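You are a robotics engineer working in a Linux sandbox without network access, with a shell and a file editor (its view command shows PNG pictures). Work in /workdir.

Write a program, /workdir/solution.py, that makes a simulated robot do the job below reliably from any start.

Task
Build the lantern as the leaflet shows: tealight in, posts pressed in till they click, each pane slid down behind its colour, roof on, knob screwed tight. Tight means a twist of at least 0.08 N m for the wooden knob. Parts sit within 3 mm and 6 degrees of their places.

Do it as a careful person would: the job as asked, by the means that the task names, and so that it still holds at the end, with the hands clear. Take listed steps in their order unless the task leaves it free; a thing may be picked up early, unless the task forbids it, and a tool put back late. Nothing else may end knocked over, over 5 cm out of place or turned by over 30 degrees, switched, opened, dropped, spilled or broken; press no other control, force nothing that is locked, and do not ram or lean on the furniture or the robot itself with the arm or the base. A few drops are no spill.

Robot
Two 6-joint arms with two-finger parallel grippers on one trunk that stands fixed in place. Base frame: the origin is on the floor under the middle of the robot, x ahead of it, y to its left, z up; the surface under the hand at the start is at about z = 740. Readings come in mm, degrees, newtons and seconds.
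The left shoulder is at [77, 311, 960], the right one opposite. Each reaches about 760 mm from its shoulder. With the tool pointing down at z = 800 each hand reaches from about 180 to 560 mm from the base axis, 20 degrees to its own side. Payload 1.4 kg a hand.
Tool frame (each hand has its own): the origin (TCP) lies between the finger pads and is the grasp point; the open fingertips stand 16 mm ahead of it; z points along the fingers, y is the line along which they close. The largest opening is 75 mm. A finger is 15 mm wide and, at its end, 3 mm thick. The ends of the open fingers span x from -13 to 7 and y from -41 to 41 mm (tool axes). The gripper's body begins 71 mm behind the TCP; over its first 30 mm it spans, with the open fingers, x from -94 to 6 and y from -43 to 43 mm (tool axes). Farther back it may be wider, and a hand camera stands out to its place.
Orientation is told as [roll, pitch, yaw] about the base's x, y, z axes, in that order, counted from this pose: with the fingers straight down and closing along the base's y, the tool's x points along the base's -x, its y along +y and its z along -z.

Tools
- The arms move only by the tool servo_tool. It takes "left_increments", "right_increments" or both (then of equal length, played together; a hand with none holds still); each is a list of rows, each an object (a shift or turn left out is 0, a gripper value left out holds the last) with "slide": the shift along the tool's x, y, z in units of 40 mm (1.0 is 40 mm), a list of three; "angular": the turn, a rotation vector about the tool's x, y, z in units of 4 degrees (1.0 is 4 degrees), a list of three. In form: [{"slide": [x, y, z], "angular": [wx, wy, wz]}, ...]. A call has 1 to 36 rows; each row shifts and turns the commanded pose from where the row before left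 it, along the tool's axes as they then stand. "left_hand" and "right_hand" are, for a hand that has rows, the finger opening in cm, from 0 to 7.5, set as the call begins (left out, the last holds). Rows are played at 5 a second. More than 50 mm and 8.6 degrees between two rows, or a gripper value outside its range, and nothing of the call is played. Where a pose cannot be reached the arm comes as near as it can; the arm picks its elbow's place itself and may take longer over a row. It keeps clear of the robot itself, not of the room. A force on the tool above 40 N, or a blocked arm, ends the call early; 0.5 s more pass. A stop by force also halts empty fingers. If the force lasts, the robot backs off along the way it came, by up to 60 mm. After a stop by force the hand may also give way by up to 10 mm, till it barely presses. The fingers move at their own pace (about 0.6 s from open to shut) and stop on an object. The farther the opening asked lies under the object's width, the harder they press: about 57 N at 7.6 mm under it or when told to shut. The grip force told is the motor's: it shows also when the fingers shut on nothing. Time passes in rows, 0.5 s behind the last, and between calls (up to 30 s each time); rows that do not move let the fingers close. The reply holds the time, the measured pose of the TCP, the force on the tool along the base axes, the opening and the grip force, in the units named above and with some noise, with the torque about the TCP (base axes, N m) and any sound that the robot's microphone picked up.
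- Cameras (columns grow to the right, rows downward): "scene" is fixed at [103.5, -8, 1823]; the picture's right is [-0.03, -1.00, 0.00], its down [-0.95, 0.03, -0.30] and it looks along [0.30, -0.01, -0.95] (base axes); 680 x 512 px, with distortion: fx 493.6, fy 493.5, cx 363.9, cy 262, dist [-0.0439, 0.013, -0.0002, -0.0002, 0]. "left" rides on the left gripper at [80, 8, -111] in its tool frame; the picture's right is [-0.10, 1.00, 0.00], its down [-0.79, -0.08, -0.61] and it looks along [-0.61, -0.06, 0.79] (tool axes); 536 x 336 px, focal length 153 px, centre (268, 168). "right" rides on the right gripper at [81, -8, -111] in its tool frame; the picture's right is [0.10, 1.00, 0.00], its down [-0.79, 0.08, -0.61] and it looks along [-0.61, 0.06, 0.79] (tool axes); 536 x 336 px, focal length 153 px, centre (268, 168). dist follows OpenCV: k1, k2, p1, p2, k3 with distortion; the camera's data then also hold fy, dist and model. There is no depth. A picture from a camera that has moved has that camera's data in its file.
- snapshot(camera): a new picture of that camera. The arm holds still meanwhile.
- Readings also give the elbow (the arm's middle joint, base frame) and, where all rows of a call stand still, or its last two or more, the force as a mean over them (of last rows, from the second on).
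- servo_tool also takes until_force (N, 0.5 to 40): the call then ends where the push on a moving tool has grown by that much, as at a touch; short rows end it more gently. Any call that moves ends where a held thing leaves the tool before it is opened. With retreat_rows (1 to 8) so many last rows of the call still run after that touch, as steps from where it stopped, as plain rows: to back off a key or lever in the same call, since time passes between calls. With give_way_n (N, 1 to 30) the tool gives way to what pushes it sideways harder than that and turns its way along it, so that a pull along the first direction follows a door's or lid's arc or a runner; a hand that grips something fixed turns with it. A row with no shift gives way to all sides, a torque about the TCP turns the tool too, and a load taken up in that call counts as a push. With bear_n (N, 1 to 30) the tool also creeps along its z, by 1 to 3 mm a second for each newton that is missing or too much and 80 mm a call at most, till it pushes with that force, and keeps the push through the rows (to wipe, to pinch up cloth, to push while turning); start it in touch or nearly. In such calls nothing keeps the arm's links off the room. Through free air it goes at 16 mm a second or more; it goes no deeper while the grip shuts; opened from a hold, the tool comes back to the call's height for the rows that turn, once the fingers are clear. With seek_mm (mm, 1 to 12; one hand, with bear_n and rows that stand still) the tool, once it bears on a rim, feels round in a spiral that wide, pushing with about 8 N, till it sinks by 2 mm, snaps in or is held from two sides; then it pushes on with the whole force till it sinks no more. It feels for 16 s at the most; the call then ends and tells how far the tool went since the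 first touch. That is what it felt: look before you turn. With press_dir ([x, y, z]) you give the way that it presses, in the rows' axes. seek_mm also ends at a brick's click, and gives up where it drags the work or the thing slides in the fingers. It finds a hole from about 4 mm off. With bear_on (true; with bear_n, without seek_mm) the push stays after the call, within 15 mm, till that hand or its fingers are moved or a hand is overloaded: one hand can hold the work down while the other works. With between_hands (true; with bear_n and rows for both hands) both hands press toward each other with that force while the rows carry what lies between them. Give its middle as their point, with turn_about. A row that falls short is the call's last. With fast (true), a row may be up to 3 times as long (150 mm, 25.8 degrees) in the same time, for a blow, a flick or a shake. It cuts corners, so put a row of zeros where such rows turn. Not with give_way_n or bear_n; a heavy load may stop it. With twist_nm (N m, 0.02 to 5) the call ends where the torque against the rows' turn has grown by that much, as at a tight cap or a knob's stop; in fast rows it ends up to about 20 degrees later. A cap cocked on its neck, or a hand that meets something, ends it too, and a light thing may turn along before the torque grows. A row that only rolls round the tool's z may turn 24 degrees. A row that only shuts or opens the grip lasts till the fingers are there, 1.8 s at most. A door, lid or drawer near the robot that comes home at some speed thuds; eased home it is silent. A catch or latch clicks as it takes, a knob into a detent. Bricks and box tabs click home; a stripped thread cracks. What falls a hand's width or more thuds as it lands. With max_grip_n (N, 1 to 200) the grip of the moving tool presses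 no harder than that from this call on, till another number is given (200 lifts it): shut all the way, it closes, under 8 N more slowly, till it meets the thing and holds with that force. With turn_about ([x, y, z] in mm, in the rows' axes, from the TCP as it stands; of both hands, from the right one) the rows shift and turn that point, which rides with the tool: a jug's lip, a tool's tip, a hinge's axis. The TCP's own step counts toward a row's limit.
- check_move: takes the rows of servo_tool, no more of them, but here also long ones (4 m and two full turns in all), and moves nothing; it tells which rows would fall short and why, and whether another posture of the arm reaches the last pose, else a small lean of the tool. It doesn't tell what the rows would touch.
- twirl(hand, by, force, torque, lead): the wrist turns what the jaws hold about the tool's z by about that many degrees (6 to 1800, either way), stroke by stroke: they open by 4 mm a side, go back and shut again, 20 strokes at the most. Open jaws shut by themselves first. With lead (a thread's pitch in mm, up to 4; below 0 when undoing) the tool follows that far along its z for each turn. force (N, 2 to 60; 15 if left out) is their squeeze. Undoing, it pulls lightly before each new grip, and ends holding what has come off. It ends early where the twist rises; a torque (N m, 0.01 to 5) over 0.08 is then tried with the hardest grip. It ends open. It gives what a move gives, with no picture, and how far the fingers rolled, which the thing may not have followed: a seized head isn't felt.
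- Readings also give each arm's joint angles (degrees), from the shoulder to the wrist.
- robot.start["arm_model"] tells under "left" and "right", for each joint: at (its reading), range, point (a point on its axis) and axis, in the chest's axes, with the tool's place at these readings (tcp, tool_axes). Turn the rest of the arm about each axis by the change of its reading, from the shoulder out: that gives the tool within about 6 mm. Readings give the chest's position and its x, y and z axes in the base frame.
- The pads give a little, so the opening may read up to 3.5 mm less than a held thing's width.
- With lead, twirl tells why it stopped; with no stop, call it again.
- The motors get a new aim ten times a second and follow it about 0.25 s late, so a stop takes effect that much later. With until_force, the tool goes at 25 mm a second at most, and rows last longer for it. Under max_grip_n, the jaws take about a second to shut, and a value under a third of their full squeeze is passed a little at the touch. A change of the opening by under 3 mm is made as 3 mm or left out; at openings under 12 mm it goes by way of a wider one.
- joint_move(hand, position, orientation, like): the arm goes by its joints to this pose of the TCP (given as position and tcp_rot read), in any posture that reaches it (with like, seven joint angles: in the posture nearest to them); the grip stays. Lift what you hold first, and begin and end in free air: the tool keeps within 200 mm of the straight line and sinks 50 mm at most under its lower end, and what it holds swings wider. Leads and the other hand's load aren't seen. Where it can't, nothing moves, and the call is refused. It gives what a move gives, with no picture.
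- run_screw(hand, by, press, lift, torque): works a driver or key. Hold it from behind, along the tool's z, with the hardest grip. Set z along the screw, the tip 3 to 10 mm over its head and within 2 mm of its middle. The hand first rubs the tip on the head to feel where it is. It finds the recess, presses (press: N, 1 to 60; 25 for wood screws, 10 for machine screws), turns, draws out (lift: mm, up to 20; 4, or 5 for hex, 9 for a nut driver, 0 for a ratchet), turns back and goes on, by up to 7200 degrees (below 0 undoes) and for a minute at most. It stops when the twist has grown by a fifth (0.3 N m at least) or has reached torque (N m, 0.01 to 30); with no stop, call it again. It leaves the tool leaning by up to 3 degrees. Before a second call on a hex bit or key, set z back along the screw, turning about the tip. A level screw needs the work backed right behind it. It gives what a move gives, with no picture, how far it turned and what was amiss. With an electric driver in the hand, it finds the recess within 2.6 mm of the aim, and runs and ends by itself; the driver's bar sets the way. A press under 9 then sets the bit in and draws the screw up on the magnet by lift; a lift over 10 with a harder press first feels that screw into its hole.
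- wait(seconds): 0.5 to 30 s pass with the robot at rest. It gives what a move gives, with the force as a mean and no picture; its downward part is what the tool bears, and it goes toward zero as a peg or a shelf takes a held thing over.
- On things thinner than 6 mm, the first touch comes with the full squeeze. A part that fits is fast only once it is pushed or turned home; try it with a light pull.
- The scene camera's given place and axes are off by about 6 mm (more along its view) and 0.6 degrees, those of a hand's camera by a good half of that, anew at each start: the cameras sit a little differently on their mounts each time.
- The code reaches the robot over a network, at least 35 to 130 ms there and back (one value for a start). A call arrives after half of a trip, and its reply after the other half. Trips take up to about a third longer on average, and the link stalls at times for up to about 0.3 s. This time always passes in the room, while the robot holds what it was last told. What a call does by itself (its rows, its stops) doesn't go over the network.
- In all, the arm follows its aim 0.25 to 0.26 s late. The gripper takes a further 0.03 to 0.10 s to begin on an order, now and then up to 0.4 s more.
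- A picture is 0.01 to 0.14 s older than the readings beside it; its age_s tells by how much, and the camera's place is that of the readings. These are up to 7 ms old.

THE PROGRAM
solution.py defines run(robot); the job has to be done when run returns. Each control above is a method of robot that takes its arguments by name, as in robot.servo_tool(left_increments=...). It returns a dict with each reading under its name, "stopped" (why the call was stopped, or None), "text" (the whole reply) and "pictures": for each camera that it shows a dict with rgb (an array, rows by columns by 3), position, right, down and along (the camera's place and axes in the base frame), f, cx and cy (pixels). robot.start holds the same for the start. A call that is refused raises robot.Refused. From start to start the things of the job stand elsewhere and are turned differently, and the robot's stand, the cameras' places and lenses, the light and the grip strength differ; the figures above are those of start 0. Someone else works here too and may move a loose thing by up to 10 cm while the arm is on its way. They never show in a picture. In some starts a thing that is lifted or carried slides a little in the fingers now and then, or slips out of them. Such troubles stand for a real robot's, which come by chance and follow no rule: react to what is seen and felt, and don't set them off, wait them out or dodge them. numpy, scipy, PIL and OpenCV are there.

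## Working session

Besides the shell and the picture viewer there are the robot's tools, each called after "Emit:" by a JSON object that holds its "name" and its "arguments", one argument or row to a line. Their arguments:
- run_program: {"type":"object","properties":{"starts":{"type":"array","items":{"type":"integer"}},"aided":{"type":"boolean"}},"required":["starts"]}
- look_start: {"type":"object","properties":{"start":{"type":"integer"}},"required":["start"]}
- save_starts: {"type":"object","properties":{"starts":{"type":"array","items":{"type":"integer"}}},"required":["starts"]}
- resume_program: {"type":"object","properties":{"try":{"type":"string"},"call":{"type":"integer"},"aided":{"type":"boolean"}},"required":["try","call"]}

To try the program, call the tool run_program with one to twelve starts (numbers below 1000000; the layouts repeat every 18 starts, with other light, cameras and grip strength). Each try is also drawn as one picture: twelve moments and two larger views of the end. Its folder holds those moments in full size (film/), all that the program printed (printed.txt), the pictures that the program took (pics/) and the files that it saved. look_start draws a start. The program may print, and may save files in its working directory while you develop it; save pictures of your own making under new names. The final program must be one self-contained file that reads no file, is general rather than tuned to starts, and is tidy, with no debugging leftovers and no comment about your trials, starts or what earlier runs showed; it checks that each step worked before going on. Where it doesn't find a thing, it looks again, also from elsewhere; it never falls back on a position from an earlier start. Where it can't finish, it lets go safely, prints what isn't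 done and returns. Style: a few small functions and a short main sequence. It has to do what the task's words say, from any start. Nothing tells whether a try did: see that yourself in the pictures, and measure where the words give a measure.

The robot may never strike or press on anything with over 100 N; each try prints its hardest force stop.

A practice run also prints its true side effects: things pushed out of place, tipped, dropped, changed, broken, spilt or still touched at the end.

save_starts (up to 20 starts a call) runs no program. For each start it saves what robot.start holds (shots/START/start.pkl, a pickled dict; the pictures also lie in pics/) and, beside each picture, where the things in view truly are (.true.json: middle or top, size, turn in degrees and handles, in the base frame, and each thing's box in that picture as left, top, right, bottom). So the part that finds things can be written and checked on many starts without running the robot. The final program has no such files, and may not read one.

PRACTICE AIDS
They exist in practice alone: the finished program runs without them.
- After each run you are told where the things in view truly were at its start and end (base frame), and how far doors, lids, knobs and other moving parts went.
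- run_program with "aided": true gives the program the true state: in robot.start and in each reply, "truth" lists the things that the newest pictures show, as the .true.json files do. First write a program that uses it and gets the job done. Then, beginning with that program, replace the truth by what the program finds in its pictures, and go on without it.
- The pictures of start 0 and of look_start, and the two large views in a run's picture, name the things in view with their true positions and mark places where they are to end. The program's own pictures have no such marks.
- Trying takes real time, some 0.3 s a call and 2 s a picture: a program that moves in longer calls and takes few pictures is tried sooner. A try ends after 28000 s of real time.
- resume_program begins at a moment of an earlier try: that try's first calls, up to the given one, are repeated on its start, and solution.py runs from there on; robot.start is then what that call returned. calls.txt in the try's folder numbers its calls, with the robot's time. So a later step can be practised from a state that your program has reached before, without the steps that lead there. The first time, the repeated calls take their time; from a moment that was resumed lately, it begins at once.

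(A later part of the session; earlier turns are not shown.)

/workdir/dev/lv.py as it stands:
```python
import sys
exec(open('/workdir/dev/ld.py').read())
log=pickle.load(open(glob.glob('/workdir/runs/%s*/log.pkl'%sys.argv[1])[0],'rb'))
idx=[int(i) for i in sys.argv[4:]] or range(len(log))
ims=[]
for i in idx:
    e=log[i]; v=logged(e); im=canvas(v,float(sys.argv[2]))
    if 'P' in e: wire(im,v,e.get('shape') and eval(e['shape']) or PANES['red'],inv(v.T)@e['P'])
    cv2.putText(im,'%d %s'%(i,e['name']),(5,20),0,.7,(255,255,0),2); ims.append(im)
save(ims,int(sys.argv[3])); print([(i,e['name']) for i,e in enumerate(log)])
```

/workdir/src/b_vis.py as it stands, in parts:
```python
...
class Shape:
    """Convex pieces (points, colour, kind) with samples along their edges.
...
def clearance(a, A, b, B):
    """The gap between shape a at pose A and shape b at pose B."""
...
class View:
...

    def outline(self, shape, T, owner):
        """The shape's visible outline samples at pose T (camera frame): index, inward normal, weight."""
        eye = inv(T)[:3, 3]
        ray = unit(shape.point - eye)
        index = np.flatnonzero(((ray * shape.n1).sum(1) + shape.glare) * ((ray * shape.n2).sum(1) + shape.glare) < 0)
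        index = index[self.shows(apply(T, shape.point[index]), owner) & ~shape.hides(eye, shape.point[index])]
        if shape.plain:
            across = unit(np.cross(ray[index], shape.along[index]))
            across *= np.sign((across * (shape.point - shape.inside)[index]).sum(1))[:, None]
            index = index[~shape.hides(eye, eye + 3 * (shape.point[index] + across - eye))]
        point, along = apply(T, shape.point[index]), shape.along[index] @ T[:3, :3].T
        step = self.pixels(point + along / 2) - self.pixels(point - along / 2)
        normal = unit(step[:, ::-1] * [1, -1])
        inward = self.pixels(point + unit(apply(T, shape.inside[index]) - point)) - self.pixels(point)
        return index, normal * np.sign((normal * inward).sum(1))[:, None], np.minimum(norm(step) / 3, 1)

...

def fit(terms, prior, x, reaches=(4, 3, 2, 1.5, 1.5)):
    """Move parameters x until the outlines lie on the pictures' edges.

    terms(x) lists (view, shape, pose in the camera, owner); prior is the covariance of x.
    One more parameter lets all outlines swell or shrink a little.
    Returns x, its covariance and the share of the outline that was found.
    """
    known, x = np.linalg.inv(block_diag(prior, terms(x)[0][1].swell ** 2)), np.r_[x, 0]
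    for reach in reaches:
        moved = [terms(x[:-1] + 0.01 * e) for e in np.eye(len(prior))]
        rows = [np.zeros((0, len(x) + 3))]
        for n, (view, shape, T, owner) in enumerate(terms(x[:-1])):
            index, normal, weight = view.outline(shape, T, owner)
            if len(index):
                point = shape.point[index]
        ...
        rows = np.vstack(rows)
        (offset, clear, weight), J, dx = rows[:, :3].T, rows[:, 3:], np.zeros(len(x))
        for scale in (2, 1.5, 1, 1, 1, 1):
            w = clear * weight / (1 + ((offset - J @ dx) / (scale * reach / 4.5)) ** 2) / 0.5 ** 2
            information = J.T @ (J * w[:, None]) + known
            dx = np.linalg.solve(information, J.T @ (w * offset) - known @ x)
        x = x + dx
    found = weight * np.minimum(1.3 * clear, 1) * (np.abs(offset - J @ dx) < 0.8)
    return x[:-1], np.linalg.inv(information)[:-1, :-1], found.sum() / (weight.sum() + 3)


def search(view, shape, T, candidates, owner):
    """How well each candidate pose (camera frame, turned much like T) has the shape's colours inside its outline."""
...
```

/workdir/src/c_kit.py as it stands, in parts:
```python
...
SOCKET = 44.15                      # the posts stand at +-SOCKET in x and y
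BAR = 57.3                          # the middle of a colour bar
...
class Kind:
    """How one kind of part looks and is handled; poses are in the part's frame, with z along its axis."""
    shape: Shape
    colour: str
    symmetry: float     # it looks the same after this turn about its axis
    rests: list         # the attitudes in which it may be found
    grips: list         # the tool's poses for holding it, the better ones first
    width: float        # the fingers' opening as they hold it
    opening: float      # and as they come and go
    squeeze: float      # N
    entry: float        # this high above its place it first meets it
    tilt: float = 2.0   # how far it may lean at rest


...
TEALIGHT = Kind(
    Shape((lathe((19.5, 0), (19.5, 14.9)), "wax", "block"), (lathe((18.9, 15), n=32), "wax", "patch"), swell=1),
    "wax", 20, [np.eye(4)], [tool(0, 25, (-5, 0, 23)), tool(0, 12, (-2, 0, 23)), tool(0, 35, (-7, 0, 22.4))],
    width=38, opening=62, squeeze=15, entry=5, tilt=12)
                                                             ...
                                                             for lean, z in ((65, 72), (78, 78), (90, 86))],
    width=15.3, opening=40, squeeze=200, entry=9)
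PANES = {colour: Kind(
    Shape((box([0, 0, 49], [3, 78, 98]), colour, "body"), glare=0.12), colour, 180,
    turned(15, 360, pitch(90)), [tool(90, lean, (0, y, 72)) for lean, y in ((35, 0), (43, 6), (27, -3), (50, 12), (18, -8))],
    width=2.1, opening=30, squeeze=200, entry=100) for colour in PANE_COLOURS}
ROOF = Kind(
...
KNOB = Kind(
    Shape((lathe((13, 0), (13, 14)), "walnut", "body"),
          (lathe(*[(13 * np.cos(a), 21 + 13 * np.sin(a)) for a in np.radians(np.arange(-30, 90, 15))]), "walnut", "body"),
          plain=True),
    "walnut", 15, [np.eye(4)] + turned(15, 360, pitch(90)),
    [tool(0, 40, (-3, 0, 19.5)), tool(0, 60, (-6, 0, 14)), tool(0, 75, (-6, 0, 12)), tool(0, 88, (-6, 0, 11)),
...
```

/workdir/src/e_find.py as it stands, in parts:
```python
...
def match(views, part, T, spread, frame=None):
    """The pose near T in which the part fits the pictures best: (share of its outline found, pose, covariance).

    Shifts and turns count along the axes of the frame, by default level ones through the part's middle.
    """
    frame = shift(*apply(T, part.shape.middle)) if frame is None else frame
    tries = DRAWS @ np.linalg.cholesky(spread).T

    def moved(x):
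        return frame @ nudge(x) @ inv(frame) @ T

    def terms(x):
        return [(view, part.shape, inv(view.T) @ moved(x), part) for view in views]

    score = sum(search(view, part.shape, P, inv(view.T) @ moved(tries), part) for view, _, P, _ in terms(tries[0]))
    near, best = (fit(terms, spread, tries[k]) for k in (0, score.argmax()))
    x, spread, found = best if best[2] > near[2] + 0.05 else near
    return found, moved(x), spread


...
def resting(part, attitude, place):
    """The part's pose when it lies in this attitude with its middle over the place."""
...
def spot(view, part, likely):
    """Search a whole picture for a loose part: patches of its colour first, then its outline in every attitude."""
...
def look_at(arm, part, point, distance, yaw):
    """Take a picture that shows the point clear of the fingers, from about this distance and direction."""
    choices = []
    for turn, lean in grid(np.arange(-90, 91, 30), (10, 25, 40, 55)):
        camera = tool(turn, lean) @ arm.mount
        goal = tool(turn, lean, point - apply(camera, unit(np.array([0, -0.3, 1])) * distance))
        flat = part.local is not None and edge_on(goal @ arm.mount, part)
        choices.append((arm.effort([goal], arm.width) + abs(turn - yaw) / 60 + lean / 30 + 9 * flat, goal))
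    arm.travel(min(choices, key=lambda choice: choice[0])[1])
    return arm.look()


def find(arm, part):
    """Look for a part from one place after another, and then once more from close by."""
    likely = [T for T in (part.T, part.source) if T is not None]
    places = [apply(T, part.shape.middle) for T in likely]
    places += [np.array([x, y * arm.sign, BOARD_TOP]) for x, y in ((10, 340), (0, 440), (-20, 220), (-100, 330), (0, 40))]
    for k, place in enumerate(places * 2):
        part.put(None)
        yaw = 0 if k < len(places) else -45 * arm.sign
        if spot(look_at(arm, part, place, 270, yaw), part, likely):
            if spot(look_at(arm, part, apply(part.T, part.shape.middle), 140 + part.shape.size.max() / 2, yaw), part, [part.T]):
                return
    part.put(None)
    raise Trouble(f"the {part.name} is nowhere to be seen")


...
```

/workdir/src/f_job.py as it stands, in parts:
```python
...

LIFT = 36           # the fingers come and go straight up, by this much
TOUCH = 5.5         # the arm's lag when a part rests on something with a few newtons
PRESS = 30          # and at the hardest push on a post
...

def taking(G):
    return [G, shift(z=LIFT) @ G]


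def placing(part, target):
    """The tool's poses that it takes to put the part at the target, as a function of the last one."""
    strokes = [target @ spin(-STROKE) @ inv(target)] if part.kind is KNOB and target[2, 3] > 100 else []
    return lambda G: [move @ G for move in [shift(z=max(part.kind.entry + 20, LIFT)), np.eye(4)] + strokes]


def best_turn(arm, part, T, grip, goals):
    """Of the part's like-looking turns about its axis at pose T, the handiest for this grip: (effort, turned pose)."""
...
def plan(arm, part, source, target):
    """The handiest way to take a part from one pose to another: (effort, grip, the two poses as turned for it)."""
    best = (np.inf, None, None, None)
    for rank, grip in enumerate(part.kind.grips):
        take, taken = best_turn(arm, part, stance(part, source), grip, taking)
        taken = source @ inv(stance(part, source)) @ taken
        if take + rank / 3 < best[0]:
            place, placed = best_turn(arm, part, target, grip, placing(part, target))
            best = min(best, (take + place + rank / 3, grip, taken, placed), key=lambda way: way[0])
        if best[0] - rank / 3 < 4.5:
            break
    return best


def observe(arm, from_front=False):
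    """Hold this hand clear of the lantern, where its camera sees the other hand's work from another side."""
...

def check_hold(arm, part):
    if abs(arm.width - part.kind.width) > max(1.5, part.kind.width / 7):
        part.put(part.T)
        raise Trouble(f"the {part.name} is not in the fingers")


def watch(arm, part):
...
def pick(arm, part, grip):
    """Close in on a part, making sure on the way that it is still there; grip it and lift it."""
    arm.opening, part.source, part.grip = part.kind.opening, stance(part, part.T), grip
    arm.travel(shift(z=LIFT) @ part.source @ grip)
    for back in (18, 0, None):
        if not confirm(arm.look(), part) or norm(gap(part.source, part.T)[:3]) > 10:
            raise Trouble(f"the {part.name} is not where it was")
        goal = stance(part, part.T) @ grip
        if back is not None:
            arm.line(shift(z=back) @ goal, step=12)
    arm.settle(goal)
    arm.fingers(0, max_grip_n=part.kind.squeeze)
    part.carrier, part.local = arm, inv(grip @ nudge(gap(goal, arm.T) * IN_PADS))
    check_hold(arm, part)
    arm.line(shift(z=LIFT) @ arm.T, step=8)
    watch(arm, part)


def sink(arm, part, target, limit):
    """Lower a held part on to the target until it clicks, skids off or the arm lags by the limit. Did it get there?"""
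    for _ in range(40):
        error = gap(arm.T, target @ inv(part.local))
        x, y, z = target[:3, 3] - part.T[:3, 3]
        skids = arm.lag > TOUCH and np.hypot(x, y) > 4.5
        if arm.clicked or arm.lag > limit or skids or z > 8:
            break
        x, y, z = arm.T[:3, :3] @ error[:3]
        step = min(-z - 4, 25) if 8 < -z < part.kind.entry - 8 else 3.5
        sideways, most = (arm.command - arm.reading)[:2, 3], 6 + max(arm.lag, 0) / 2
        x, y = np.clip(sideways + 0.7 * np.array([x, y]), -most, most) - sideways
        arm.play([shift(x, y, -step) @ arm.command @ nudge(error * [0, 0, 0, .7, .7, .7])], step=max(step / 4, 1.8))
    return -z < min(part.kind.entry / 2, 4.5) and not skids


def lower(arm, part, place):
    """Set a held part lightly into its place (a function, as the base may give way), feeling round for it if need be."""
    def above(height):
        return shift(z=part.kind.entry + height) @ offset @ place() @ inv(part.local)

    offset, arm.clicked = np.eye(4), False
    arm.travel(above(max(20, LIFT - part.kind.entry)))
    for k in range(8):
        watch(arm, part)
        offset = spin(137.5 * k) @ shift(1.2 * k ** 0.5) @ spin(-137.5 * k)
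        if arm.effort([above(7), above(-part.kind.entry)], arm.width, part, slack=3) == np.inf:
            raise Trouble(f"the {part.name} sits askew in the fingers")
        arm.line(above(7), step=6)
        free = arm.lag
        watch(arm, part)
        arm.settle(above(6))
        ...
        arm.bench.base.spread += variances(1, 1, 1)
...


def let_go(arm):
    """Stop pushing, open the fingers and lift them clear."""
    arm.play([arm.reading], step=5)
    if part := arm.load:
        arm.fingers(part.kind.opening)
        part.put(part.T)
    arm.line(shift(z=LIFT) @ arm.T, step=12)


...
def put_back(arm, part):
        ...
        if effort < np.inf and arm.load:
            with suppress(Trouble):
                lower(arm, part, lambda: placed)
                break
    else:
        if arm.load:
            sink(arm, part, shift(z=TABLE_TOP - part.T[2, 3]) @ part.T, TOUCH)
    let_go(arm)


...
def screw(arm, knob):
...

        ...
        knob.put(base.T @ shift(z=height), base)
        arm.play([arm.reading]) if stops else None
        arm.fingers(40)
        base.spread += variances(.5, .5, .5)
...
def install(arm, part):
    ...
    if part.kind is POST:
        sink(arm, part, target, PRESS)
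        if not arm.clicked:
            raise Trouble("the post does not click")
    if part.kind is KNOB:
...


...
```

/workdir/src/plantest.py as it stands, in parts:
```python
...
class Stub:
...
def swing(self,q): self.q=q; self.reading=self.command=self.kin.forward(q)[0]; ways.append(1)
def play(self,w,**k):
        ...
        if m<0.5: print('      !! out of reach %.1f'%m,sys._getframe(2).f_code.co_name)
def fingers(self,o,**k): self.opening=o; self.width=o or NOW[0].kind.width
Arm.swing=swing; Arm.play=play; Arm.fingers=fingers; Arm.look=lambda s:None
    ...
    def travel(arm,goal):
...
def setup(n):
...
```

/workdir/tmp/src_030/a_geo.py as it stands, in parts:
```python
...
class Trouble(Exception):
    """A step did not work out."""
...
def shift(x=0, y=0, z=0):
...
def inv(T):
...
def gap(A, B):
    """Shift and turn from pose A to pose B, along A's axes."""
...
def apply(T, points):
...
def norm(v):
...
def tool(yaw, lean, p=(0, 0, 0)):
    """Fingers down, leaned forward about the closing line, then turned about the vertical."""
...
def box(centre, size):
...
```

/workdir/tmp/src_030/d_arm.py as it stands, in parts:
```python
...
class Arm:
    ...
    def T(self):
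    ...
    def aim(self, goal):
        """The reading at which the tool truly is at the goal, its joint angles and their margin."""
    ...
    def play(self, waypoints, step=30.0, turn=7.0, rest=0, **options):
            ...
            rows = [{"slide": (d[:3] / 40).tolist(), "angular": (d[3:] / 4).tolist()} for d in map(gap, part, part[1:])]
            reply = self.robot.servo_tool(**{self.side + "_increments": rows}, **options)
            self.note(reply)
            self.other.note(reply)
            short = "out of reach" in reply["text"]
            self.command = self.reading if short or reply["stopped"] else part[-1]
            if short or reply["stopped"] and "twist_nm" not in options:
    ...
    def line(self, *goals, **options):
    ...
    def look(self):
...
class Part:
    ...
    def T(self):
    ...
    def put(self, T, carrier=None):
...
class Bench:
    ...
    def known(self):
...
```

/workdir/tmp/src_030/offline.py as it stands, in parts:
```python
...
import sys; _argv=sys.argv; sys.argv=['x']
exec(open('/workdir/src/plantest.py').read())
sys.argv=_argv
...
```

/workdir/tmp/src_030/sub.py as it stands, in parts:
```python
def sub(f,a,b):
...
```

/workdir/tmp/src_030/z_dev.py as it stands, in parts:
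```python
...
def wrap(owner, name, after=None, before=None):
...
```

```bash
cd /workdir/src; cat > /workdir/tmp/ed.py <<'EOF'
exec(open('/workdir/src/sub.py').read())
sub('f_job.py','''        x, y, z = target[:3, 3] - part.T[:3, 3]
        skids = arm.lag > TOUCH and np.hypot(x, y) > 4.5
        if arm.clicked or arm.lag > limit or skids or z > 8:
            break
        x, y, z = arm.T[:3, :3] @ error[:3]
''','''        x, y, z = arm.T[:3, :3] @ error[:3]
        skids = arm.lag > TOUCH and norm(part.T[:2, 3] - target[:2, 3]) > 12
        if arm.clicked or arm.lag > limit or skids or z > 8:
            break
''')
sub('f_job.py','return -z < min(part.kind.entry / 2, 4.5) and not skids','return -z < min(part.kind.entry / 2, 3 + part.kind.entry / 50) and not skids')
sub('f_job.py','''        sink(arm, part, target, PRESS)
''','''        sink(arm, part, target, PRESS)
        arm.ease()
''')
sub('f_job.py','''    arm.play([arm.reading], step=5)
    if part := arm.load:
        arm.fingers(part.kind.opening)
        part.put(part.T)
    arm.line(shift(z=LIFT) @ arm.T, step=12)
''','''    arm.ease()
    if part := arm.load:
        arm.fingers(part.kind.opening)
        part.put(part.T)
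    arm.line(shift(z=part.kind.lift if part else KNOB.lift) @ arm.T, step=12)
''')
sub('f_job.py','        arm.play([arm.reading]) if stops else None\n','        if stops:\n            arm.ease()\n')
sub('d_arm.py','''    def fingers(self''','''    def ease(self):
        """Stop pushing."""
        if norm(gap(self.command, self.reading)) > 0.1:
            self.play([self.reading], step=5)

    def fingers(self''')
sub('f_job.py','LIFT = 36           # the fingers come and go straight up, by this much\n','')
sub('c_kit.py','''    tilt: float = 2.0   # how far it may lean at rest
''','''    lift: float = 36.0  # the fingers come and go straight up, by this much
    tilt: float = 2.0   # how far it may lean at rest
''')
sub('c_kit.py','squeeze=200, entry=9)','squeeze=200, entry=9, lift=56)')
sub('c_kit.py','squeeze=200, entry=100)','squeeze=200, entry=100, lift=50)')
sub('f_job.py','''def taking(G):
    return [G, shift(z=LIFT) @ G]
''','''def taking(part):
    """The tool's poses that it takes to pick the part up, as a function of the one for the grip."""
    return lambda G: [G, shift(z=part.kind.lift) @ G]
''')
sub('f_job.py','max(part.kind.entry + 20, LIFT)','max(part.kind.entry + 20, part.kind.lift)')
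sub('f_job.py','grip, taking)','grip, taking(part))')
sub('f_job.py','arm.travel(shift(z=LIFT) @ part.source','arm.travel(shift(z=part.kind.lift) @ part.source')
sub('f_job.py','for back in (18, 0, None):','for back in (part.kind.lift - 18, 0, None):')
sub('f_job.py','arm.line(shift(z=LIFT) @ arm.T, step=8)','arm.line(shift(z=part.kind.lift) @ arm.T, step=8)')
sub('f_job.py','above(max(20, LIFT - part.kind.entry))','above(max(20, 36 - part.kind.entry))')
EOF
python /workdir/tmp/ed.py; grep -n LIFT *.py; time python plantest.py full 7; ./mk.sh
```

```text
layout 7 [1 legs 1 0.00 0s]
  tealight     1.0   20/ 25 [1 legs 1 0.00 0s] -> 2.5   -0/ 25 [ 0.  0. -4.] [4 legs 18 0.00 2s] [1 legs 1 0.00 0s]
  post         0.5   -0/ 50 [2 legs 2 0.00 0s] -> 0.5   -0/ 50 [ 44. -44.  -1.] [1 legs 1 0.00 0s]
  post         0.5   -0/ 50 [2 legs 2 0.09 0s] -> 0.5   -0/ 50 [44. 44. -1.] [1 legs 1 0.00 0s]
  post         0.5   -0/ 50 [2 legs 3 0.00 0s] -> 0.5   -0/ 50 [-44. -44.  -1.] [2 legs 4 0.00 0s]
  post         0.5   -0/ 50 [2 legs 3 0.09 0s] -> 0.5   -0/ 50 [-44.  44.  -1.] [1 legs 1 0.00 0s] [2 legs 2 0.00 0s] [1 legs 1 0.00 0s]
  red pane     1.0   90/ 35 [1 legs 1 0.00 0s] -> 0.7   90/ 35 [-44.   0.   0.] [2 legs 9 0.00 1s] [1 legs 1 0.00 0s]
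  blue pane    1.7   90/ 35 [2 legs 2 0.00 0s] -> 0.7   -0/ 35 [ -0. -44.   0.] [2 legs 2 0.10 0s]
  green pane   1.2  -90/ 35 [2 legs 3 0.05 0s] -> 0.7   -0/ 35 [ 0. 44.  0.] [2 legs 5 0.00 0s] [4 legs 20 0.00 1s]
  yellow pane  0.5   90/ 43 [2 legs 3 0.00 0s] -> 0.7   90/ 43 [44.  0.  0.] [2 legs 5 0.00 0s] [1 legs 1 0.02 0s]
  roof         0.5    4/ 50 [2 legs 2 0.00 0s] -> 0.5   -0/ 50 [ 0.  0. 94.] [2 legs 6 0.00 1s]
  knob         2.1   23/ -2 [2 legs 2 0.03 0s] -> 0.9   15/ 88 [  0.   0. 148.] [2 legs 3 0.00 0s] [1 legs 1 0.03 0s]
  10s
1323 ../solution.py
real	0m10.547s
user	0m10.469s
sys	0m0.103s
```

Emit:
{"name": "run_program", "arguments": {
  "starts": [27,25],
  "aided": true
}}

```text
start 27: the program ran to its end; ended at 956 s after 683 calls; force stops 0; side effects: none; picture: runs/032_start27/film.png
truly, at the start (base frame, mm): beeswax tealight middle [490.0, -386.0, 756.0], turned 2.0 degrees; red glass pane middle [392.0, -315.0, 798.0], turned -90.0 degrees; blue glass pane middle [492.0, -200.0, 798.0], turned -90.0 degrees; yellow glass pane middle [392.0, -205.0, 798.0], turned -90.0 degrees; green glass pane middle [492.0, -310.0, 798.0], turned -90.0 degrees; lantern roof middle [395.0, 191.0, 777.0], turned -127.0 degrees; grooved lantern post middle [503.0, 275.0, 807.0], turned -90.0 degrees; grooved lantern post middle [503.0, 215.0, 807.0], turned -90.0 degrees; grooved lantern post middle [503.0, 155.0, 807.0], turned -90.0 degrees; grooved lantern post middle [503.0, 95.0, 807.0], turned -90.0 degrees; wooden knob middle [452.0, 302.0, 762.0], turned -19.0 degrees; purple moon cloth middle [368.0, 555.0, 763.0], its own corners [[300.0, 593.0, 740.0], [287.0, 482.0, 741.0], [507.0, 464.0, 740.0], [426.0, 664.0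, 740.0]], 38% lying open
truly, at the end (base frame, mm): red glass pane middle [392.0, -41.0, 818.0], turned -90.0 degrees; blue glass pane middle [436.0, -85.0, 818.0], turned -179.0 degrees; lantern roof middle [436.0, -41.0, 891.0], turned 91.0 degrees; grooved lantern post middle [392.0, 3.0, 814.0], turned -90.0 degrees; grooved lantern post middle [392.0, -85.0, 814.0], turned -90.0 degrees; grooved lantern post middle [480.0, -85.0, 814.0], turned -90.0 degrees; wooden knob middle [436.0, -41.0, 927.0], turned 177.0 degrees; slate lantern base middle [436.0, -41.0, 759.0], turned -90.0 degrees; lantern board middle [436.0, -40.0, 752.0], turned -90.0 degrees; lantern leaflet middle [670.0, 4.0, 873.0], turned -91.0 degrees
-> 39.9 0.1
[677 948s]     look l 165 0.93 jump [ 0.2 -0.2 -0.1  0.   0.   0. ] base [ 0.  -0.6  0. ]
[680 950s]     look l 166 0.94 jump [ 0.7 -0.4  0.   0.   0.1  0.1] base [ 0.  -0.6  0. ]
[681 950s]     look r 167 0.72 jump [-0.   0.1  0.  -0.   0.   0. ] base [-0.  -1.4  0.1]
[681 950s]      at_home knob [166, 167] 0.73 (0.73 0.72) moved [ 0.2  1.4  0.2 -0.1 -0.1  0. ] | est [  0.2  -0.  158. ] true [  1.  -1. 158.] tilt 0
The lantern is built.
[681 950s]     swing lack 0.73 2 [ -1.8  28.9 194.2]
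[682 953s]     swing l [ -1.3  28.9 232.8] yaw -8 lean 41 lag [ 0.4  0.  -1.3]
[683 956s]     swing l [-70.3 190.8 199.7] yaw -64 lean 55 lag [-0.3  0.9 -0.2]
[683 956s] END cpu 63 wall 2237

start 25: the program ran to its end; ended at 900 s after 611 calls; force stops 0; side effects: none; picture: runs/032_start25/film.png
truly, at the start (base frame, mm): beeswax tealight middle [525.0, -405.0, 756.0], turned -90.0 degrees; red glass pane middle [442.0, -315.0, 798.0], turned -90.0 degrees; blue glass pane middle [542.0, -200.0, 798.0], turned -90.0 degrees; yellow glass pane middle [442.0, -205.0, 798.0], turned -90.0 degrees; green glass pane middle [542.0, -310.0, 798.0], turned -90.0 degrees; lantern roof middle [433.0, 194.0, 777.0], turned 4.0 degrees; grooved lantern post middle [553.0, 275.0, 807.0], turned -90.0 degrees; grooved lantern post middle [553.0, 215.0, 807.0], turned -90.0 degrees; grooved lantern post middle [553.0, 155.0, 807.0], turned -90.0 degrees; grooved lantern post middle [553.0, 95.0, 807.0], turned -90.0 degrees; wooden knob middle [495.0, 392.0, 753.0], turned 23.0 degrees; purple moon cloth middle [418.0, 555.0, 763.0], its own corners [[350.0, 593.0, 740.0], [337.0, 482.0, 741.0], [557.0, 464.0, 740.0], [476.0, 664.0, 740.0]], 38% lying open
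truly, at the end (base frame, mm): red glass pane middle [442.0, -41.0, 818.0], turned -90.0 degrees; blue glass pane middle [486.0, -84.0, 818.0], turned -180.0 degrees; lantern roof middle [486.0, -41.0, 891.0], turned 1.0 degrees; grooved lantern post middle [442.0, 3.0, 814.0], turned -90.0 degrees; grooved lantern post middle [442.0, -85.0, 814.0], turned -90.0 degrees; grooved lantern post middle [530.0, -85.0, 814.0], turned -90.0 degrees; wooden knob middle [486.0, -41.0, 927.0], turned 179.0 degrees; slate lantern base middle [486.0, -41.0, 759.0], turned -90.0 degrees; lantern board middle [486.0, -40.0, 752.0], turned -90.0 degrees; lantern leaflet middle [711.0, -51.0, 873.0], turned -92.0 degrees
 -> 40.0 0.0
[605 892s]     look l 140 0.94 jump [ 0.5 -0.4 -0.6  0.1  0.1  0.1] base [ 0.8 -1.3 -0.8]
[608 894s]     look l 141 0.94 jump [ 0.6 -0.6 -0.7  0.1  0.1  0.1] base [ 0.8 -1.3 -0.8]
[609 894s]     look r 142 0.75 jump [-0.   0.1  0.1 -0.  -0.   0. ] base [ 0.6 -1.5 -0. ]
[609 894s]      at_home knob [141, 142] 0.81 (0.81 0.81) moved [-0.1  1.9  0.   0.1  0.  -0. ] | est [  0.5   0.5 157.8] true [  1.  -1. 158.] tilt 0
The lantern is built.
[609 894s]     swing lack 0.64 2 [ -0.5  30.3 193.1]
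[610 896s]     swing l [ -1.   32.  234.7] yaw 5 lean 39 lag [-0.6  1.7  1.6]
[611 900s]     swing l [-71.3 190.5 198.1] yaw -64 lean 55 lag [-1.3  0.5 -1.9]
[611 900s] END cpu 38 wall 1968
```

```bash
cd /workdir; N=25 python src/odd.py 032
```

```text
== 032_start25
[384 430s] confirm roof [106] 0.76 (0.76 0.78) moved [-0.9 0.4 -0.3 -0. 0.6 0.2] | est [-55.3 235.4 9.4] true [-51. 234. 8.] tilt 0
[389 436s] watch roof [107] 0.73 (0.73 0.75) moved [-0.8 0.2 -0.3 -0.1 0.6 0. ] | est [-59.8 237.7 42.8] true [-56. 235. 42.] tilt 1
[417 470s] confirm knob [116] 0.79 (0.79 0.81) moved [ 1. 1.4 -1.3 0.1 -0. 0.1] | est [ 10.8 436.6 -19. ] true [ 10. 432. -16.] tilt 90
[419 471s] confirm knob [117] 0.74 (0.74 0.79) moved [-0.4 0.6 0.8 0.1 -0.1 0.1] | est [ 10.4 437.2 -18.2] true [ 10. 432. -16.] tilt 90
[421 473s] confirm knob [118] 0.74 (0.74 0.73) moved [-0.5 0.9 0.5 0.1 0. -0. ] | est [ 9.9 438.1 -17.7] true [ 10. 432. -16.] tilt 90
[427 479s] watch knob [119] 0.75 (0.75 0.70) moved [-0.8 0.1 -0.9 -0. -0.2 -0. ] | est [ 11.8 438.3 18.4] true [ 12. 433. 20.] tilt 91
[430 486s] look l 120 0.00 jump [0. 0. 0. 0. 0. 0.] base [ 0.5 -1. -0.1]
[433 488s] look l 122 0.00 jump [0. 0. 0. 0. 0. 0.] base [ 0.4 -1.3 -0.2]
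[443 504s] look l 124 0.00 jump [0. 0. 0. 0. 0. 0.] base [ 0.4 -1.3 -0.1]
== 032_start27
[49 59s] watch tealight [18, 19] 0.53 (0.36 0.53) moved [ 0.4 -0. -2.2 0. -5.2 -0. ] | est [-0.3 -1. 17.7] true [-3. -3. 16.] tilt 0
[58 66s] watch tealight [20, 21] 0.62 (0.26 0.62) moved [ 0.9 0. -1.3 -0. 10.5 0. ] | est [-3.4 -0.9 13.8] true [-4. -1. 13.] tilt 10
[61 67s] watch tealight [22, 23] 0.49 (0.24 0.49) moved [-2.6 -0. 1.8 0. -7.2 -0. ] | est [ 2.4 1.4 11.4] true [-2. -1. 10.] tilt 1
[73 78s] at_home tealight [24, 25] 0.90 (0.48 0.90) moved [-3.9 -1.2 3.6 -2.4 10.7 -0.2] | est [-4. -0.7 6. ] true [-4. -1. 6.] tilt 11
the tealight does not sit in its place; trying again
[96 98s] watch tealight [35, 36] 0.39 (0.39 0.45) moved [-1. 0.1 -0.5 -0. -0.6 -0. ] | est [-0.1 -0.3 16.3] true [ 0. 0. 14.] tilt 0
[430 445s] confirm roof [121] 0.67 (0.67 0.75) moved [-2.4 0.1 -0.1 0.3 -0.2 0.4] | est [-42.6 231.3 9.5] true [-39. 231. 8.] tilt 0
[432 447s] confirm roof [122] 0.76 (0.76 0.78) moved [-1. -0.2 0.7 -0.1 -0.3 -0. ] | est [-43.7 231.1 10.2] true [-39. 231. 8.] tilt 0
[434 448s] confirm roof [123] 0.76 (0.76 0.70) moved [-0.6 -1. -0. -0.5 0.6 -0.1] | est [-44.3 230.1 10.2] true [-39. 231. 8.] tilt 0
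[440 454s] watch roof [124] 0.72 (0.72 0.72) moved [-0.4 0.4 0.1 -0.1 0.6 0.3] | est [-46.3 230.8 41.4] true [-42. 232. 40.] tilt 0
[463 483s] look l 129 0.25 jump [0. 0. 0. 0. 0. 0.] base [-0.3 -0.6 0.5]
[482 512s] watch knob [136] 0.74 (0.54 0.74) moved [-0.7 0.2 2.8 -0. 47.1 0. ] | est [ 12.4 344.3 21.3] true [ 14. 343. 24.] tilt 90
[485 517s] watch knob [137] 0.78 (0.66 0.78) moved [-0.6 0.3 0.8 -0. 4.7 0. ] | est [-56.7 202.3 26. ] true [-56. 203. 29.] tilt 137
[532 578s] look l 149 0.40 jump [ 0. 0. -0. -0. 0. 0.] base [ 0. -0.6 0. ]
```

```bash
cd /workdir; sed -n '/===== tealight/,/===== post 1/p' runs/032_start27/printed.txt | grep -v " look \|swing" | cut -c1-170 | sed 's/  */ /g' | head -44; sed -n '/===== knob/,/stroke/p' runs/032_start27/printed.txt | grep -v " look \|swing lack\|sink" | cut -c1-170 | sed 's/  */ /g'
```

```text
[21 26s] ===== tealight 0
[23 28s] spot tealight 10 True [ 55.1 -346.2 -19.8 -0.2 -0.2 0. ] [86.4 17.8 0.1 1.7 0.3]
[26 31s] spot tealight 11 True [ 55.6 -346. -20.3 -0.5 -1.2 -0.1] [90.8 91. 0.4 0.5 3. 0.3]
[26 31s] plan tealight 4.5 yaw 60 lean 25 -> yaw 20 lean 25 cpu 4
[30 38s] confirm tealight [12] 0.77 (0.77 0.78) moved [ 0.5 -0.3 -0.2 -0.3 1.3 -0.3] | est [ 55.9 -346.2 -13. ] true [ 55. -346. -13.] tilt 0
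[32 40s] confirm tealight [13] 0.66 (0.66 0.72) moved [ 0.2 -2. -1. 0.1 0.4 -0.3] | est [ 56.2 -348.2 -14. ] true [ 55. -346. -13.] tilt 0
[34 41s] confirm tealight [14] 0.63 (0.63 0.64) moved [-0. 0.7 0.8 0.2 0. -0.2] | est [ 56.1 -347.5 -13.2] true [ 55. -346. -13.] tilt 0
[37 43s] settled [-1.8 -0.9 -0.7] [-0. 0.3 0.2] lag [-1.1 -0.4 -1.5]
[38 46s] fingers r 0 -> 37.8 13.5
[40 48s] watch tealight [15] 0.79 (0.79 0.81) moved [-0.1 0.2 -0. 0. -0.4 -0. ] | est [ 56.1 -346.4 19.5] true [ 54. -346. 20.] tilt 0
[46 57s] watch tealight [16, 17] 0.50 (0.50 0.52) moved [-0.3 0.2 -0.3 0. -0.1 -0. ] | est [ 1.6 0.3 40.4] true [-1. -2. 42.] tilt 0
[49 59s] watch tealight [18, 19] 0.53 (0.36 0.53) moved [ 0.4 -0. -2.2 0. -5.2 -0. ] | est [-0.3 -1. 17.7] true [-3. -3. 16.] tilt 0
[51 61s] settled [-0.3 0.2 0.2] [-0.2 -0.4 0.1] lag [-0.2 0.1 0.8]
[52 62s] sink [0.9 0.1 8.4] [ 0.1 -0.1 -0.1] lag [0.7 0.1 1.5] limit 6.2 F [-4.2 -1.8 1. ]
[53 62s] sink [-0. -0.4 5.8] [ 0. 0. -0.1] lag [ 0.4 -0.3 2.4] limit 6.2 F [1.7 0.3 3.9]
[54 64s] sink [0.5 0.9 4. ] [ 0.2 -0.1 -0.1] lag [0.8 0.7 4.1] limit 6.2 F [-1.2 -0.8 7.3]
[55 64s] sink [1. 0.4 2.8] [ 0.2 -0.2 -0.1] lag [1.6 0.8 6.4] limit 6.2 F [ 0.8 -1.2 10.9]
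[58 66s] watch tealight [20, 21] 0.62 (0.26 0.62) moved [ 0.9 0. -1.3 -0. 10.5 0. ] | est [-3.4 -0.9 13.8] true [-4. -1. 13.] tilt 10
[61 67s] watch tealight [22, 23] 0.49 (0.24 0.49) moved [-2.6 -0. 1.8 0. -7.2 -0. ] | est [ 2.4 1.4 11.4] true [-2. -1. 10.] tilt 1
[64 70s] settled [-0.1 0.3 0. ] [-0.1 0. -0.2] lag [0.1 0.6 1. ]
[65 71s] sink [-1.5 -1. 6.6] [-0. 0.2 -0.1] lag [-1.3 -0.4 0.1] limit 5.0 F [1.5 0.3 0.7]
[66 72s] sink [-1. -0.9 4.7] [-0.2 0.3 -0.2] lag [-1.7 -0.9 1.7] limit 5.0 F [-5. -4.9 4.3]
[67 73s] sink [-0.2 -0.6 3.5] [-0.3 -0.1 -0.2] lag [-1.7 -1.1 4. ] limit 5.0 F [-1.1 -1. 8.6]
[68 74s] sink [ 1.7 -1.1 1.7] [-0.2 -0.2 -0.3] lag [-0. -2. 5.7] limit 5.0 F [-3.7 -2.1 14. ]
[70 77s] fingers r 62 -> 61.7 0.0
[73 78s] at_home tealight [24, 25] 0.90 (0.48 0.90) moved [-3.9 -1.2 3.6 -2.4 10.7 -0.2] | est [-4. -0.7 6. ] true [-4. -1. 6.] tilt 11
the tealight does not sit in its place; trying again
[77 82s] spot tealight 26 True [-6. -0.8 -1.2 -2.6 11.9 -0.2] [87.5 0. 84.1 42.9 36.6 41.2 36.7]
[79 84s] spot tealight 27 True [-6.6 -1.2 -0.4 -2. 11.6 0.4] [77.3 78.8 35.2 51.2 27.6 31.3]
[79 84s] plan tealight 4.5 yaw 1 lean 13 -> yaw 0 lean 25 cpu 11
[81 86s] confirm tealight [28] 0.86 (0.86 0.87) moved [-0. 0. 0.2 -0.2 -0.1 0.1] | est [-5.1 -0.9 7.1] true [-4. -1. 6.] tilt 11
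[83 87s] confirm tealight [29] 0.86 (0.86 0.86) moved [-0.4 0.1 -0. -0.4 0. -0.3] | est [-5.5 -0.8 7. ] true [-4. -1. 6.] tilt 11
[85 88s] confirm tealight [30] 0.62 (0.62 0.70) moved [-0.1 0. 0.3 -0.3 0.2 0.2] | est [-5.7 -0.7 7.4] true [-4. -1. 6.] tilt 11
[86 89s] settled [ 0.2 0.3 -0.2] [-0.4 -0.1 0.2] lag [-0.5 0. 0.8]
[87 92s] fingers r 0 -> 37.8 13.1
[90 94s] watch tealight [31, 32] 0.62 (0.62 0.62) moved [-0.9 0.1 -0.3 -0. -0.6 0. ] | est [-5.4 -1.2 40.7] true [-5. -1. 39.] tilt 12
[93 96s] watch tealight [33, 34] 0.50 (0.50 0.53) moved [-0.1 0.1 -0.1 -0. 0.2 -0. ] | est [-2.3 -1.1 35.7] true [-2. -2. 35.] tilt 1
[96 98s] watch tealight [35, 36] 0.39 (0.39 0.45) moved [-1. 0.1 -0.5 -0. -0.6 -0. ] | est [-0.1 -0.3 16.3] true [ 0. 0. 14.] tilt 0
[99 100s] settled [ 0.7 -0.8 0.6] [-0. -0.2 0.3] lag [-0.4 -1.1 1.2]
[100 101s] sink [0.7 0.7 7.8] [-0. -0.1 -0. ] lag [-0. -0.2 0.9] limit 6.0 F [-3.7 -2.3 0.4]
[101 102s] sink [-0.1 -0.2 4.3] [-0.1 0.1 -0.1] lag [-0.4 -0.5 0.9] limit 6.0 F [-0.5 0.5 1.8]
[102 103s] sink [-0.1 -0.5 1.6] [-0.1 0.1 -0.1] lag [-0.4 -0.9 1.7] limit 6.0 F [-0.4 -0.3 2.6]
[103 104s] sink [-0.4 -0.4 0.2] [-0.2 0.1 -0.1] lag [-0.8 -1.1 3.8] limit 6.0 F [-4.6 -4.3 9.5]
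[104 105s] sink [-0.1 -0.6 -0.3] [-0.3 -0. -0. ] lag [-0.8 -1.4 6.8] limit 6.0 F [-5.6 -4.3 14.5]
[465 485s] ===== knob 10
[466 486s] swing l [ 3.7 31.5 202.3] yaw -84 lean 49 lag [-2.4 1.7 -3.7]
[467 490s] swing l [-29.3 341.9 112.4] yaw -0 lean 10 lag [-1.7 1. -1.4]
[468 490s] spot knob 131 True [ 32.7 336.7 -6.7 -116.9 19.5 117.1] [51. 79.4 41.4 70.4 44.2 40.6]
[469 492s] swing l [ 32.8 341.5 30.4] yaw 0 lean 10 lag [-4.7 2.5 0.3]
[470 492s] spot knob 132 True [ 33.1 337. -7.2 -116.3 20.1 116.9] [76. 52.8 41.1 49.8 54.2 50.3 46.1]
[470 492s] plan knob inf cpu 43
[471 504s] swing l [ 12.9 345.3 33.6] yaw -19 lean -0 lag [-2.4 1.9 -1.3]
[472 504s] confirm knob [133] 0.73 (0.73 0.75) moved [ 0.4 -0.4 -0.4 -0. 0. -0. ] | est [ 17.7 342.3 -7.5] true [ 18. 342. -7.] tilt 90
[474 505s] confirm knob [134] 0.68 (0.68 0.69) moved [ 0.1 -0.2 -0.4 -0. -0.1 0. ] | est [ 17.8 342.1 -7.9] true [ 18. 342. -7.] tilt 90
[476 506s] confirm knob [135] 0.48 (0.48 0.47) moved [ 0.3 -0.3 -0.5 0. -0. -0.1] | est [ 18.1 341.8 -8.4] true [ 18. 342. -7.] tilt 90
[479 509s] settled [ 1. -0.1 0.3] [-0.2 -0.3 0. ] lag [-2.2 1.3 -0.5]
[480 511s] fingers l 0 -> 25.2 26.2
[482 512s] watch knob [136] 0.74 (0.54 0.74) moved [-0.7 0.2 2.8 -0. 47.1 0. ] | est [ 12.4 344.3 21.3] true [ 14. 343. 24.] tilt 90
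[483 515s] swing l [-17.8 292.4 60. ] yaw -58 lean 14 lag [-1.4 2.2 -2.4]
[484 517s] swing l [-57. 205.8 33.6] yaw -105 lean 47 lag [-2.9 1.9 -2.3]
[485 517s] watch knob [137] 0.78 (0.66 0.78) moved [-0.6 0.3 0.8 -0. 4.7 0. ] | est [-56.7 202.3 26. ] true [-56. 203. 29.] tilt 137
[487 518s] watch knob [138] 0.78 (0.78 0.79) moved [-0. 0.4 0. -0. -0. 0. ] | est [-56.9 201.3 2.3] true [-56. 201. 5.] tilt 142
[490 521s] settled [-0.8 0. -1.8] [0. 0. 0.1] lag [-2.8 2.1 -3.4]
[497 529s] fingers l 39 -> 39.1 0.0
[499 536s] swing l [-97. 199.3 124. ] yaw -0 lean 10 lag [-1.4 1. -1.9]
[500 536s] spot knob 139 True [-65.5 168.1 -7.3 -57. 75.8 57.4] [80.8 3.6 80.6 82.6 60.7 56. 54.3 45.4]
[501 538s] swing l [-44.6 183. 28.8] yaw 0 lean 10 lag [-4.2 2. -1. ]
[502 538s] spot knob 140 True [-66.2 168.3 -7.2 -56.9 76.1 57.2] [87.4 87.7 63.1 55.6 42.8 52.9 44.2]
[502 538s] plan knob 4.3 yaw 74 lean -30 -> yaw 0 lean 60 cpu 56
[503 541s] swing l [-63.5 181.8 60.1] yaw 27 lean -3 lag [-2.1 2.2 -2.7]
[504 544s] swing l [-64.7 184. 34. ] yaw 74 lean -29 lag [-2.4 2.4 -0.8]
[505 544s] confirm knob [141] 0.84 (0.84 0.89) moved [ 1.6 0.3 -1.1 -0.4 0.1 -0.2] | est [-59.8 184.6 -8.2] true [-59. 184. -7.] tilt 90
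[507 545s] confirm knob [142] 0.81 (0.81 0.79) moved [0.1 0.5 0. 0.1 0.1 0.1] | est [-59.8 185.1 -8.2] true [-59. 184. -7.] tilt 90
[509 546s] confirm knob [143] 0.83 (0.83 0.82) moved [ 0.1 0. -0. 0. -0. 0. ] | est [-59.7 185.1 -8.2] true [-59. 184. -7.] tilt 90
[511 548s] settled [ 0.2 0.1 -0.2] [0.3 0. 0.2] lag [-2.3 2.6 -1. ]
[512 550s] fingers l 0 -> 25.0 25.8
[514 552s] watch knob [144] 0.73 (0.73 0.73) moved [ 1.7 0.1 1.2 -0. 0. -0. ] | est [-62. 185.1 24.2] true [-61. 184. 26.] tilt 90
[515 556s] swing l [-48.2 63.6 207.8] yaw 11 lean 37 lag [-2.6 1.3 -2.2]
[516 558s] swing l [ -8.8 3.4 197.7] yaw 0 lean 60 lag [-2.9 3.4 -2.3]
[518 558s] watch knob [145, 146] 0.67 (0.67 0.74) moved [ 0.2 0.1 -0.3 -0. 0.1 0. ] | est [ -4. 3.2 198.1] true [ -4. 3. 197.] tilt 1
[521 560s] watch knob [147, 148] 0.70 (0.70 0.71) moved [ 0.2 0.1 -0.3 -0. -0.2 0. ] | est [ -4.1 2.5 175. ] true [ -4. 2. 175.] tilt 1
[524 562s] settled [ 1.2 -0.1 1.3] [-0.1 -0.3 0.4] lag [-1.8 2.5 0.3]
[530 576s] stroke [ -0.6 5.2 164.2] yaw -99 lean 60 lag [-1.2 0.8 3.2] M [-0.12, 0.07, 0.08] 25.0
```

```bash
cd /workdir; CROP=35 python src/lv.py 032_start27 4 5 13 14 15 16 17 18 19 20 21 22 23 24 25 33 34
```

```text
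(no output)
```

View /workdir/tmp/a.png

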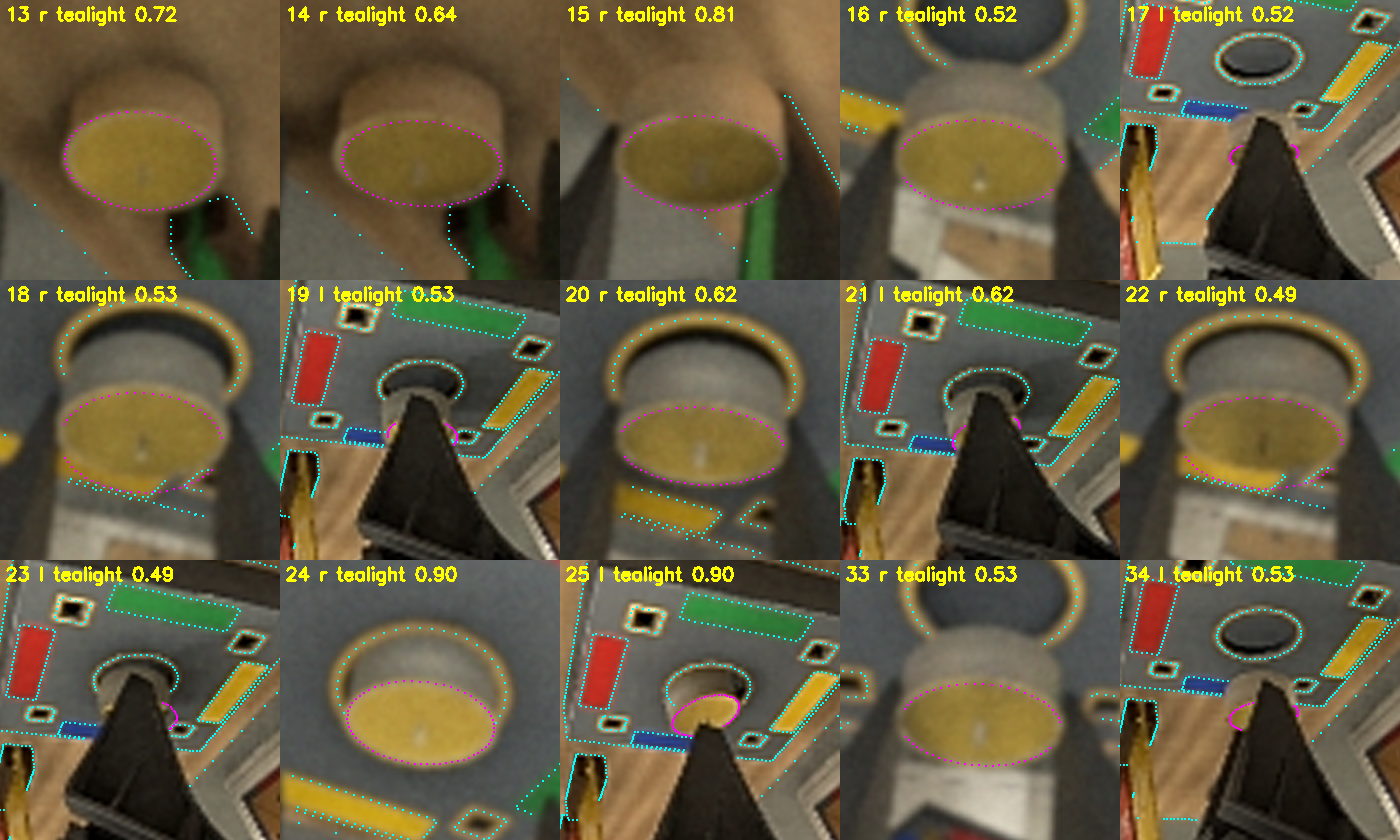

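```bash
cd /workdir/src; cat > /workdir/tmp/ed.py <<'EOF'
exec(open('/workdir/src/sub.py').read())
sub('b_vis.py','''    def outline(self, shape, T, owner):
''','''    def mask(self, points):
        """Look for no edges in front of these points (kit frame)."""
        points = apply(inv(self.T), points)
        self.blockers.append((self, Shape((np.vstack([0.2 * points, 0.3 * points]), None, "block")), np.eye(4)))

    def outline(self, shape, T, owner):
''')
sub('b_vis.py','''    Returns x, its covariance and the share of the outline that was found.
''','''    Returns x, its covariance and the share of the outline that was found, less a little for an unlikely x.
''')
sub('b_vis.py','''found.sum() / (weight.sum() + 3)


def search''','''found.sum() / (weight.sum() + 3) - max(x @ known @ x - 6, 0) * doubt


def search''')
sub('b_vis.py','def fit(terms, prior, x, reaches=(4, 3, 2, 1.5, 1.5)):','def fit(terms, prior, x, reaches=(4, 3, 2, 1.5, 1.5), doubt=0.0):')
sub('e_find.py','fit(terms, spread, tries[k]) for k','fit(terms, spread, tries[k], doubt=0.012) for k')
sub('f_job.py','''    check_hold(arm, part)
    if all(edge_on''','''    check_hold(arm, part)
    if part.kind is TEALIGHT:       # its wax hardly shows against the yellow bar
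        side = arm.bench.base.T @ next(p.home for p in arm.bench.parts if p.kind is PANES["yellow"])
        for view in views:
            view.mask(apply(side, box([BAR - SOCKET, 0, 0], [26, 68, 1])))
    if all(edge_on''')
sub('e_find.py','''    arm.travel(min(choices, key=lambda choice: choice[0])[1])
    return arm.look()
''','''    effort, goal = min(choices, key=lambda choice: choice[0])
    if effort == np.inf:
        raise Trouble(f"the {arm.side} camera cannot get there")
    arm.travel(goal)
    return arm.look()
''')
sub('e_find.py','''        if spot(look_at(arm, part, place, 270, yaw), part, likely):
            if spot(look_at(arm, part, apply(part.T, part.shape.middle), 140 + part.shape.size.max() / 2, yaw), part, [part.T]):
                return
''','''        with suppress(Trouble):
            if spot(look_at(arm, part, place, 270, yaw), part, likely):
                close = look_at(arm, part, apply(part.T, part.shape.middle), 140 + part.shape.size.max() / 2, yaw)
                if spot(close, part, [part.T]):
                    return
''')
sub('d_arm.py','''            reply = self.robot.servo_tool(**{self.side + "_increments": rows}, **options)
''','''            try:
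                reply = self.robot.servo_tool(**{self.side + "_increments": rows}, **options)
            except self.robot.Refused as refusal:
                raise Trouble(f"a move of the {self.side} arm was refused ({refusal})") from None
''')
EOF
python /workdir/tmp/ed.py; cat ../tmp/stop.py; cat > ../tmp/short.py <<'EOF'
def _early(arm, part):
    if arm.bench.parts.index(part) > 1: raise RuntimeError("enough")
wrap(G, "insist", None, _early)
EOF
./mk.sh "" ../tmp/short.py
cat > ../tmp/lying.py <<'EOF'
import sys; sys.argv=['x']
exec(open('/workdir/src/plantest.py').read())
b=setup(1); arm=b.left
for a in b.left,b.right: a.swing(a.aim(tool(10*a.sign,30,(-70,200*a.sign,190)))[1])
observe(b.right)
b.parts[0].put(b.parts[0].home,b.base)
p=b.parts[1]
for place in ((-60,100),(10,110),(-150,100),(-130,-20),(0,-95),(110,120),(130,0),(-60,340)):
    out=[]
    for att in p.kind.rests[::3]:
        T=resting(p,att,np.array([*place,0])); p.put(T)
        if min(clearance(p.shape,shift(z=1)@T,q.shape,q.T) for q in b.known() if q is not p)<-2: out.append('  -  '); continue
        e=plan(arm,p,T,p.home)[0]
        tk=min(best_turn(arm,p,T,g,taking(p))[0] for g in p.kind.grips)
        out.append('%4.1f/%4.1f'%(e,tk))
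    print(place,out,flush=True)
EOF
time python ../tmp/lying.py
```

```text
_install, _tries = install, []
def install(arm, part):
    _tries.append(part)
    if _tries.count(part) > 2: raise RuntimeError("enough")
    return _install(arm, part)
_find = find
def find(arm, part):
    try: return _find(arm, part)
    except Trouble as t: raise RuntimeError(t)
1343 ../solution.py
(-60, 100) [' inf/ 2.9', '11.2/ 2.7', '  -  ', '  -  ', ' inf/ 2.7', ' inf/ inf', '  -  ', '  -  ']
(10, 110) ['  -  ', '  -  ', '  -  ', ' inf/ 2.8', '  -  ', ' inf/ 6.0', '  -  ', ' inf/ inf']
(-150, 100) ['  -  ', ' 8.8/ 4.1', ' 5.5/ 2.7', ' inf/ 2.7', '  -  ', ' 5.0/ 2.7', ' 5.3/ 2.7', ' 9.1/ 7.2']
(-130, -20) ['  -  ', '  -  ', ' inf/ 3.4', '  -  ', '  -  ', '  -  ', ' inf/ inf', '  -  ']
(0, -95) [' inf/ inf', '  -  ', '  -  ', '  -  ', ' inf/ inf', '  -  ', '  -  ', '  -  ']
(110, 120) ['  -  ', '  -  ', '  -  ', '  -  ', '  -  ', '  -  ', '  -  ', '  -  ']
(130, 0) ['  -  ', '  -  ', ' inf/ inf', '  -  ', '  -  ', '  -  ', ' inf/ inf', '  -  ']
(-60, 340) [' inf/ inf', ' 5.7/ 2.7', ' 5.0/ 2.7', ' 6.0/ 2.7', ' inf/ 2.7', ' inf/ 2.7', ' 5.3/ 2.7', ' inf/ 2.7']
real	0m13.667s
user	0m9.601s
sys	0m0.155s
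```

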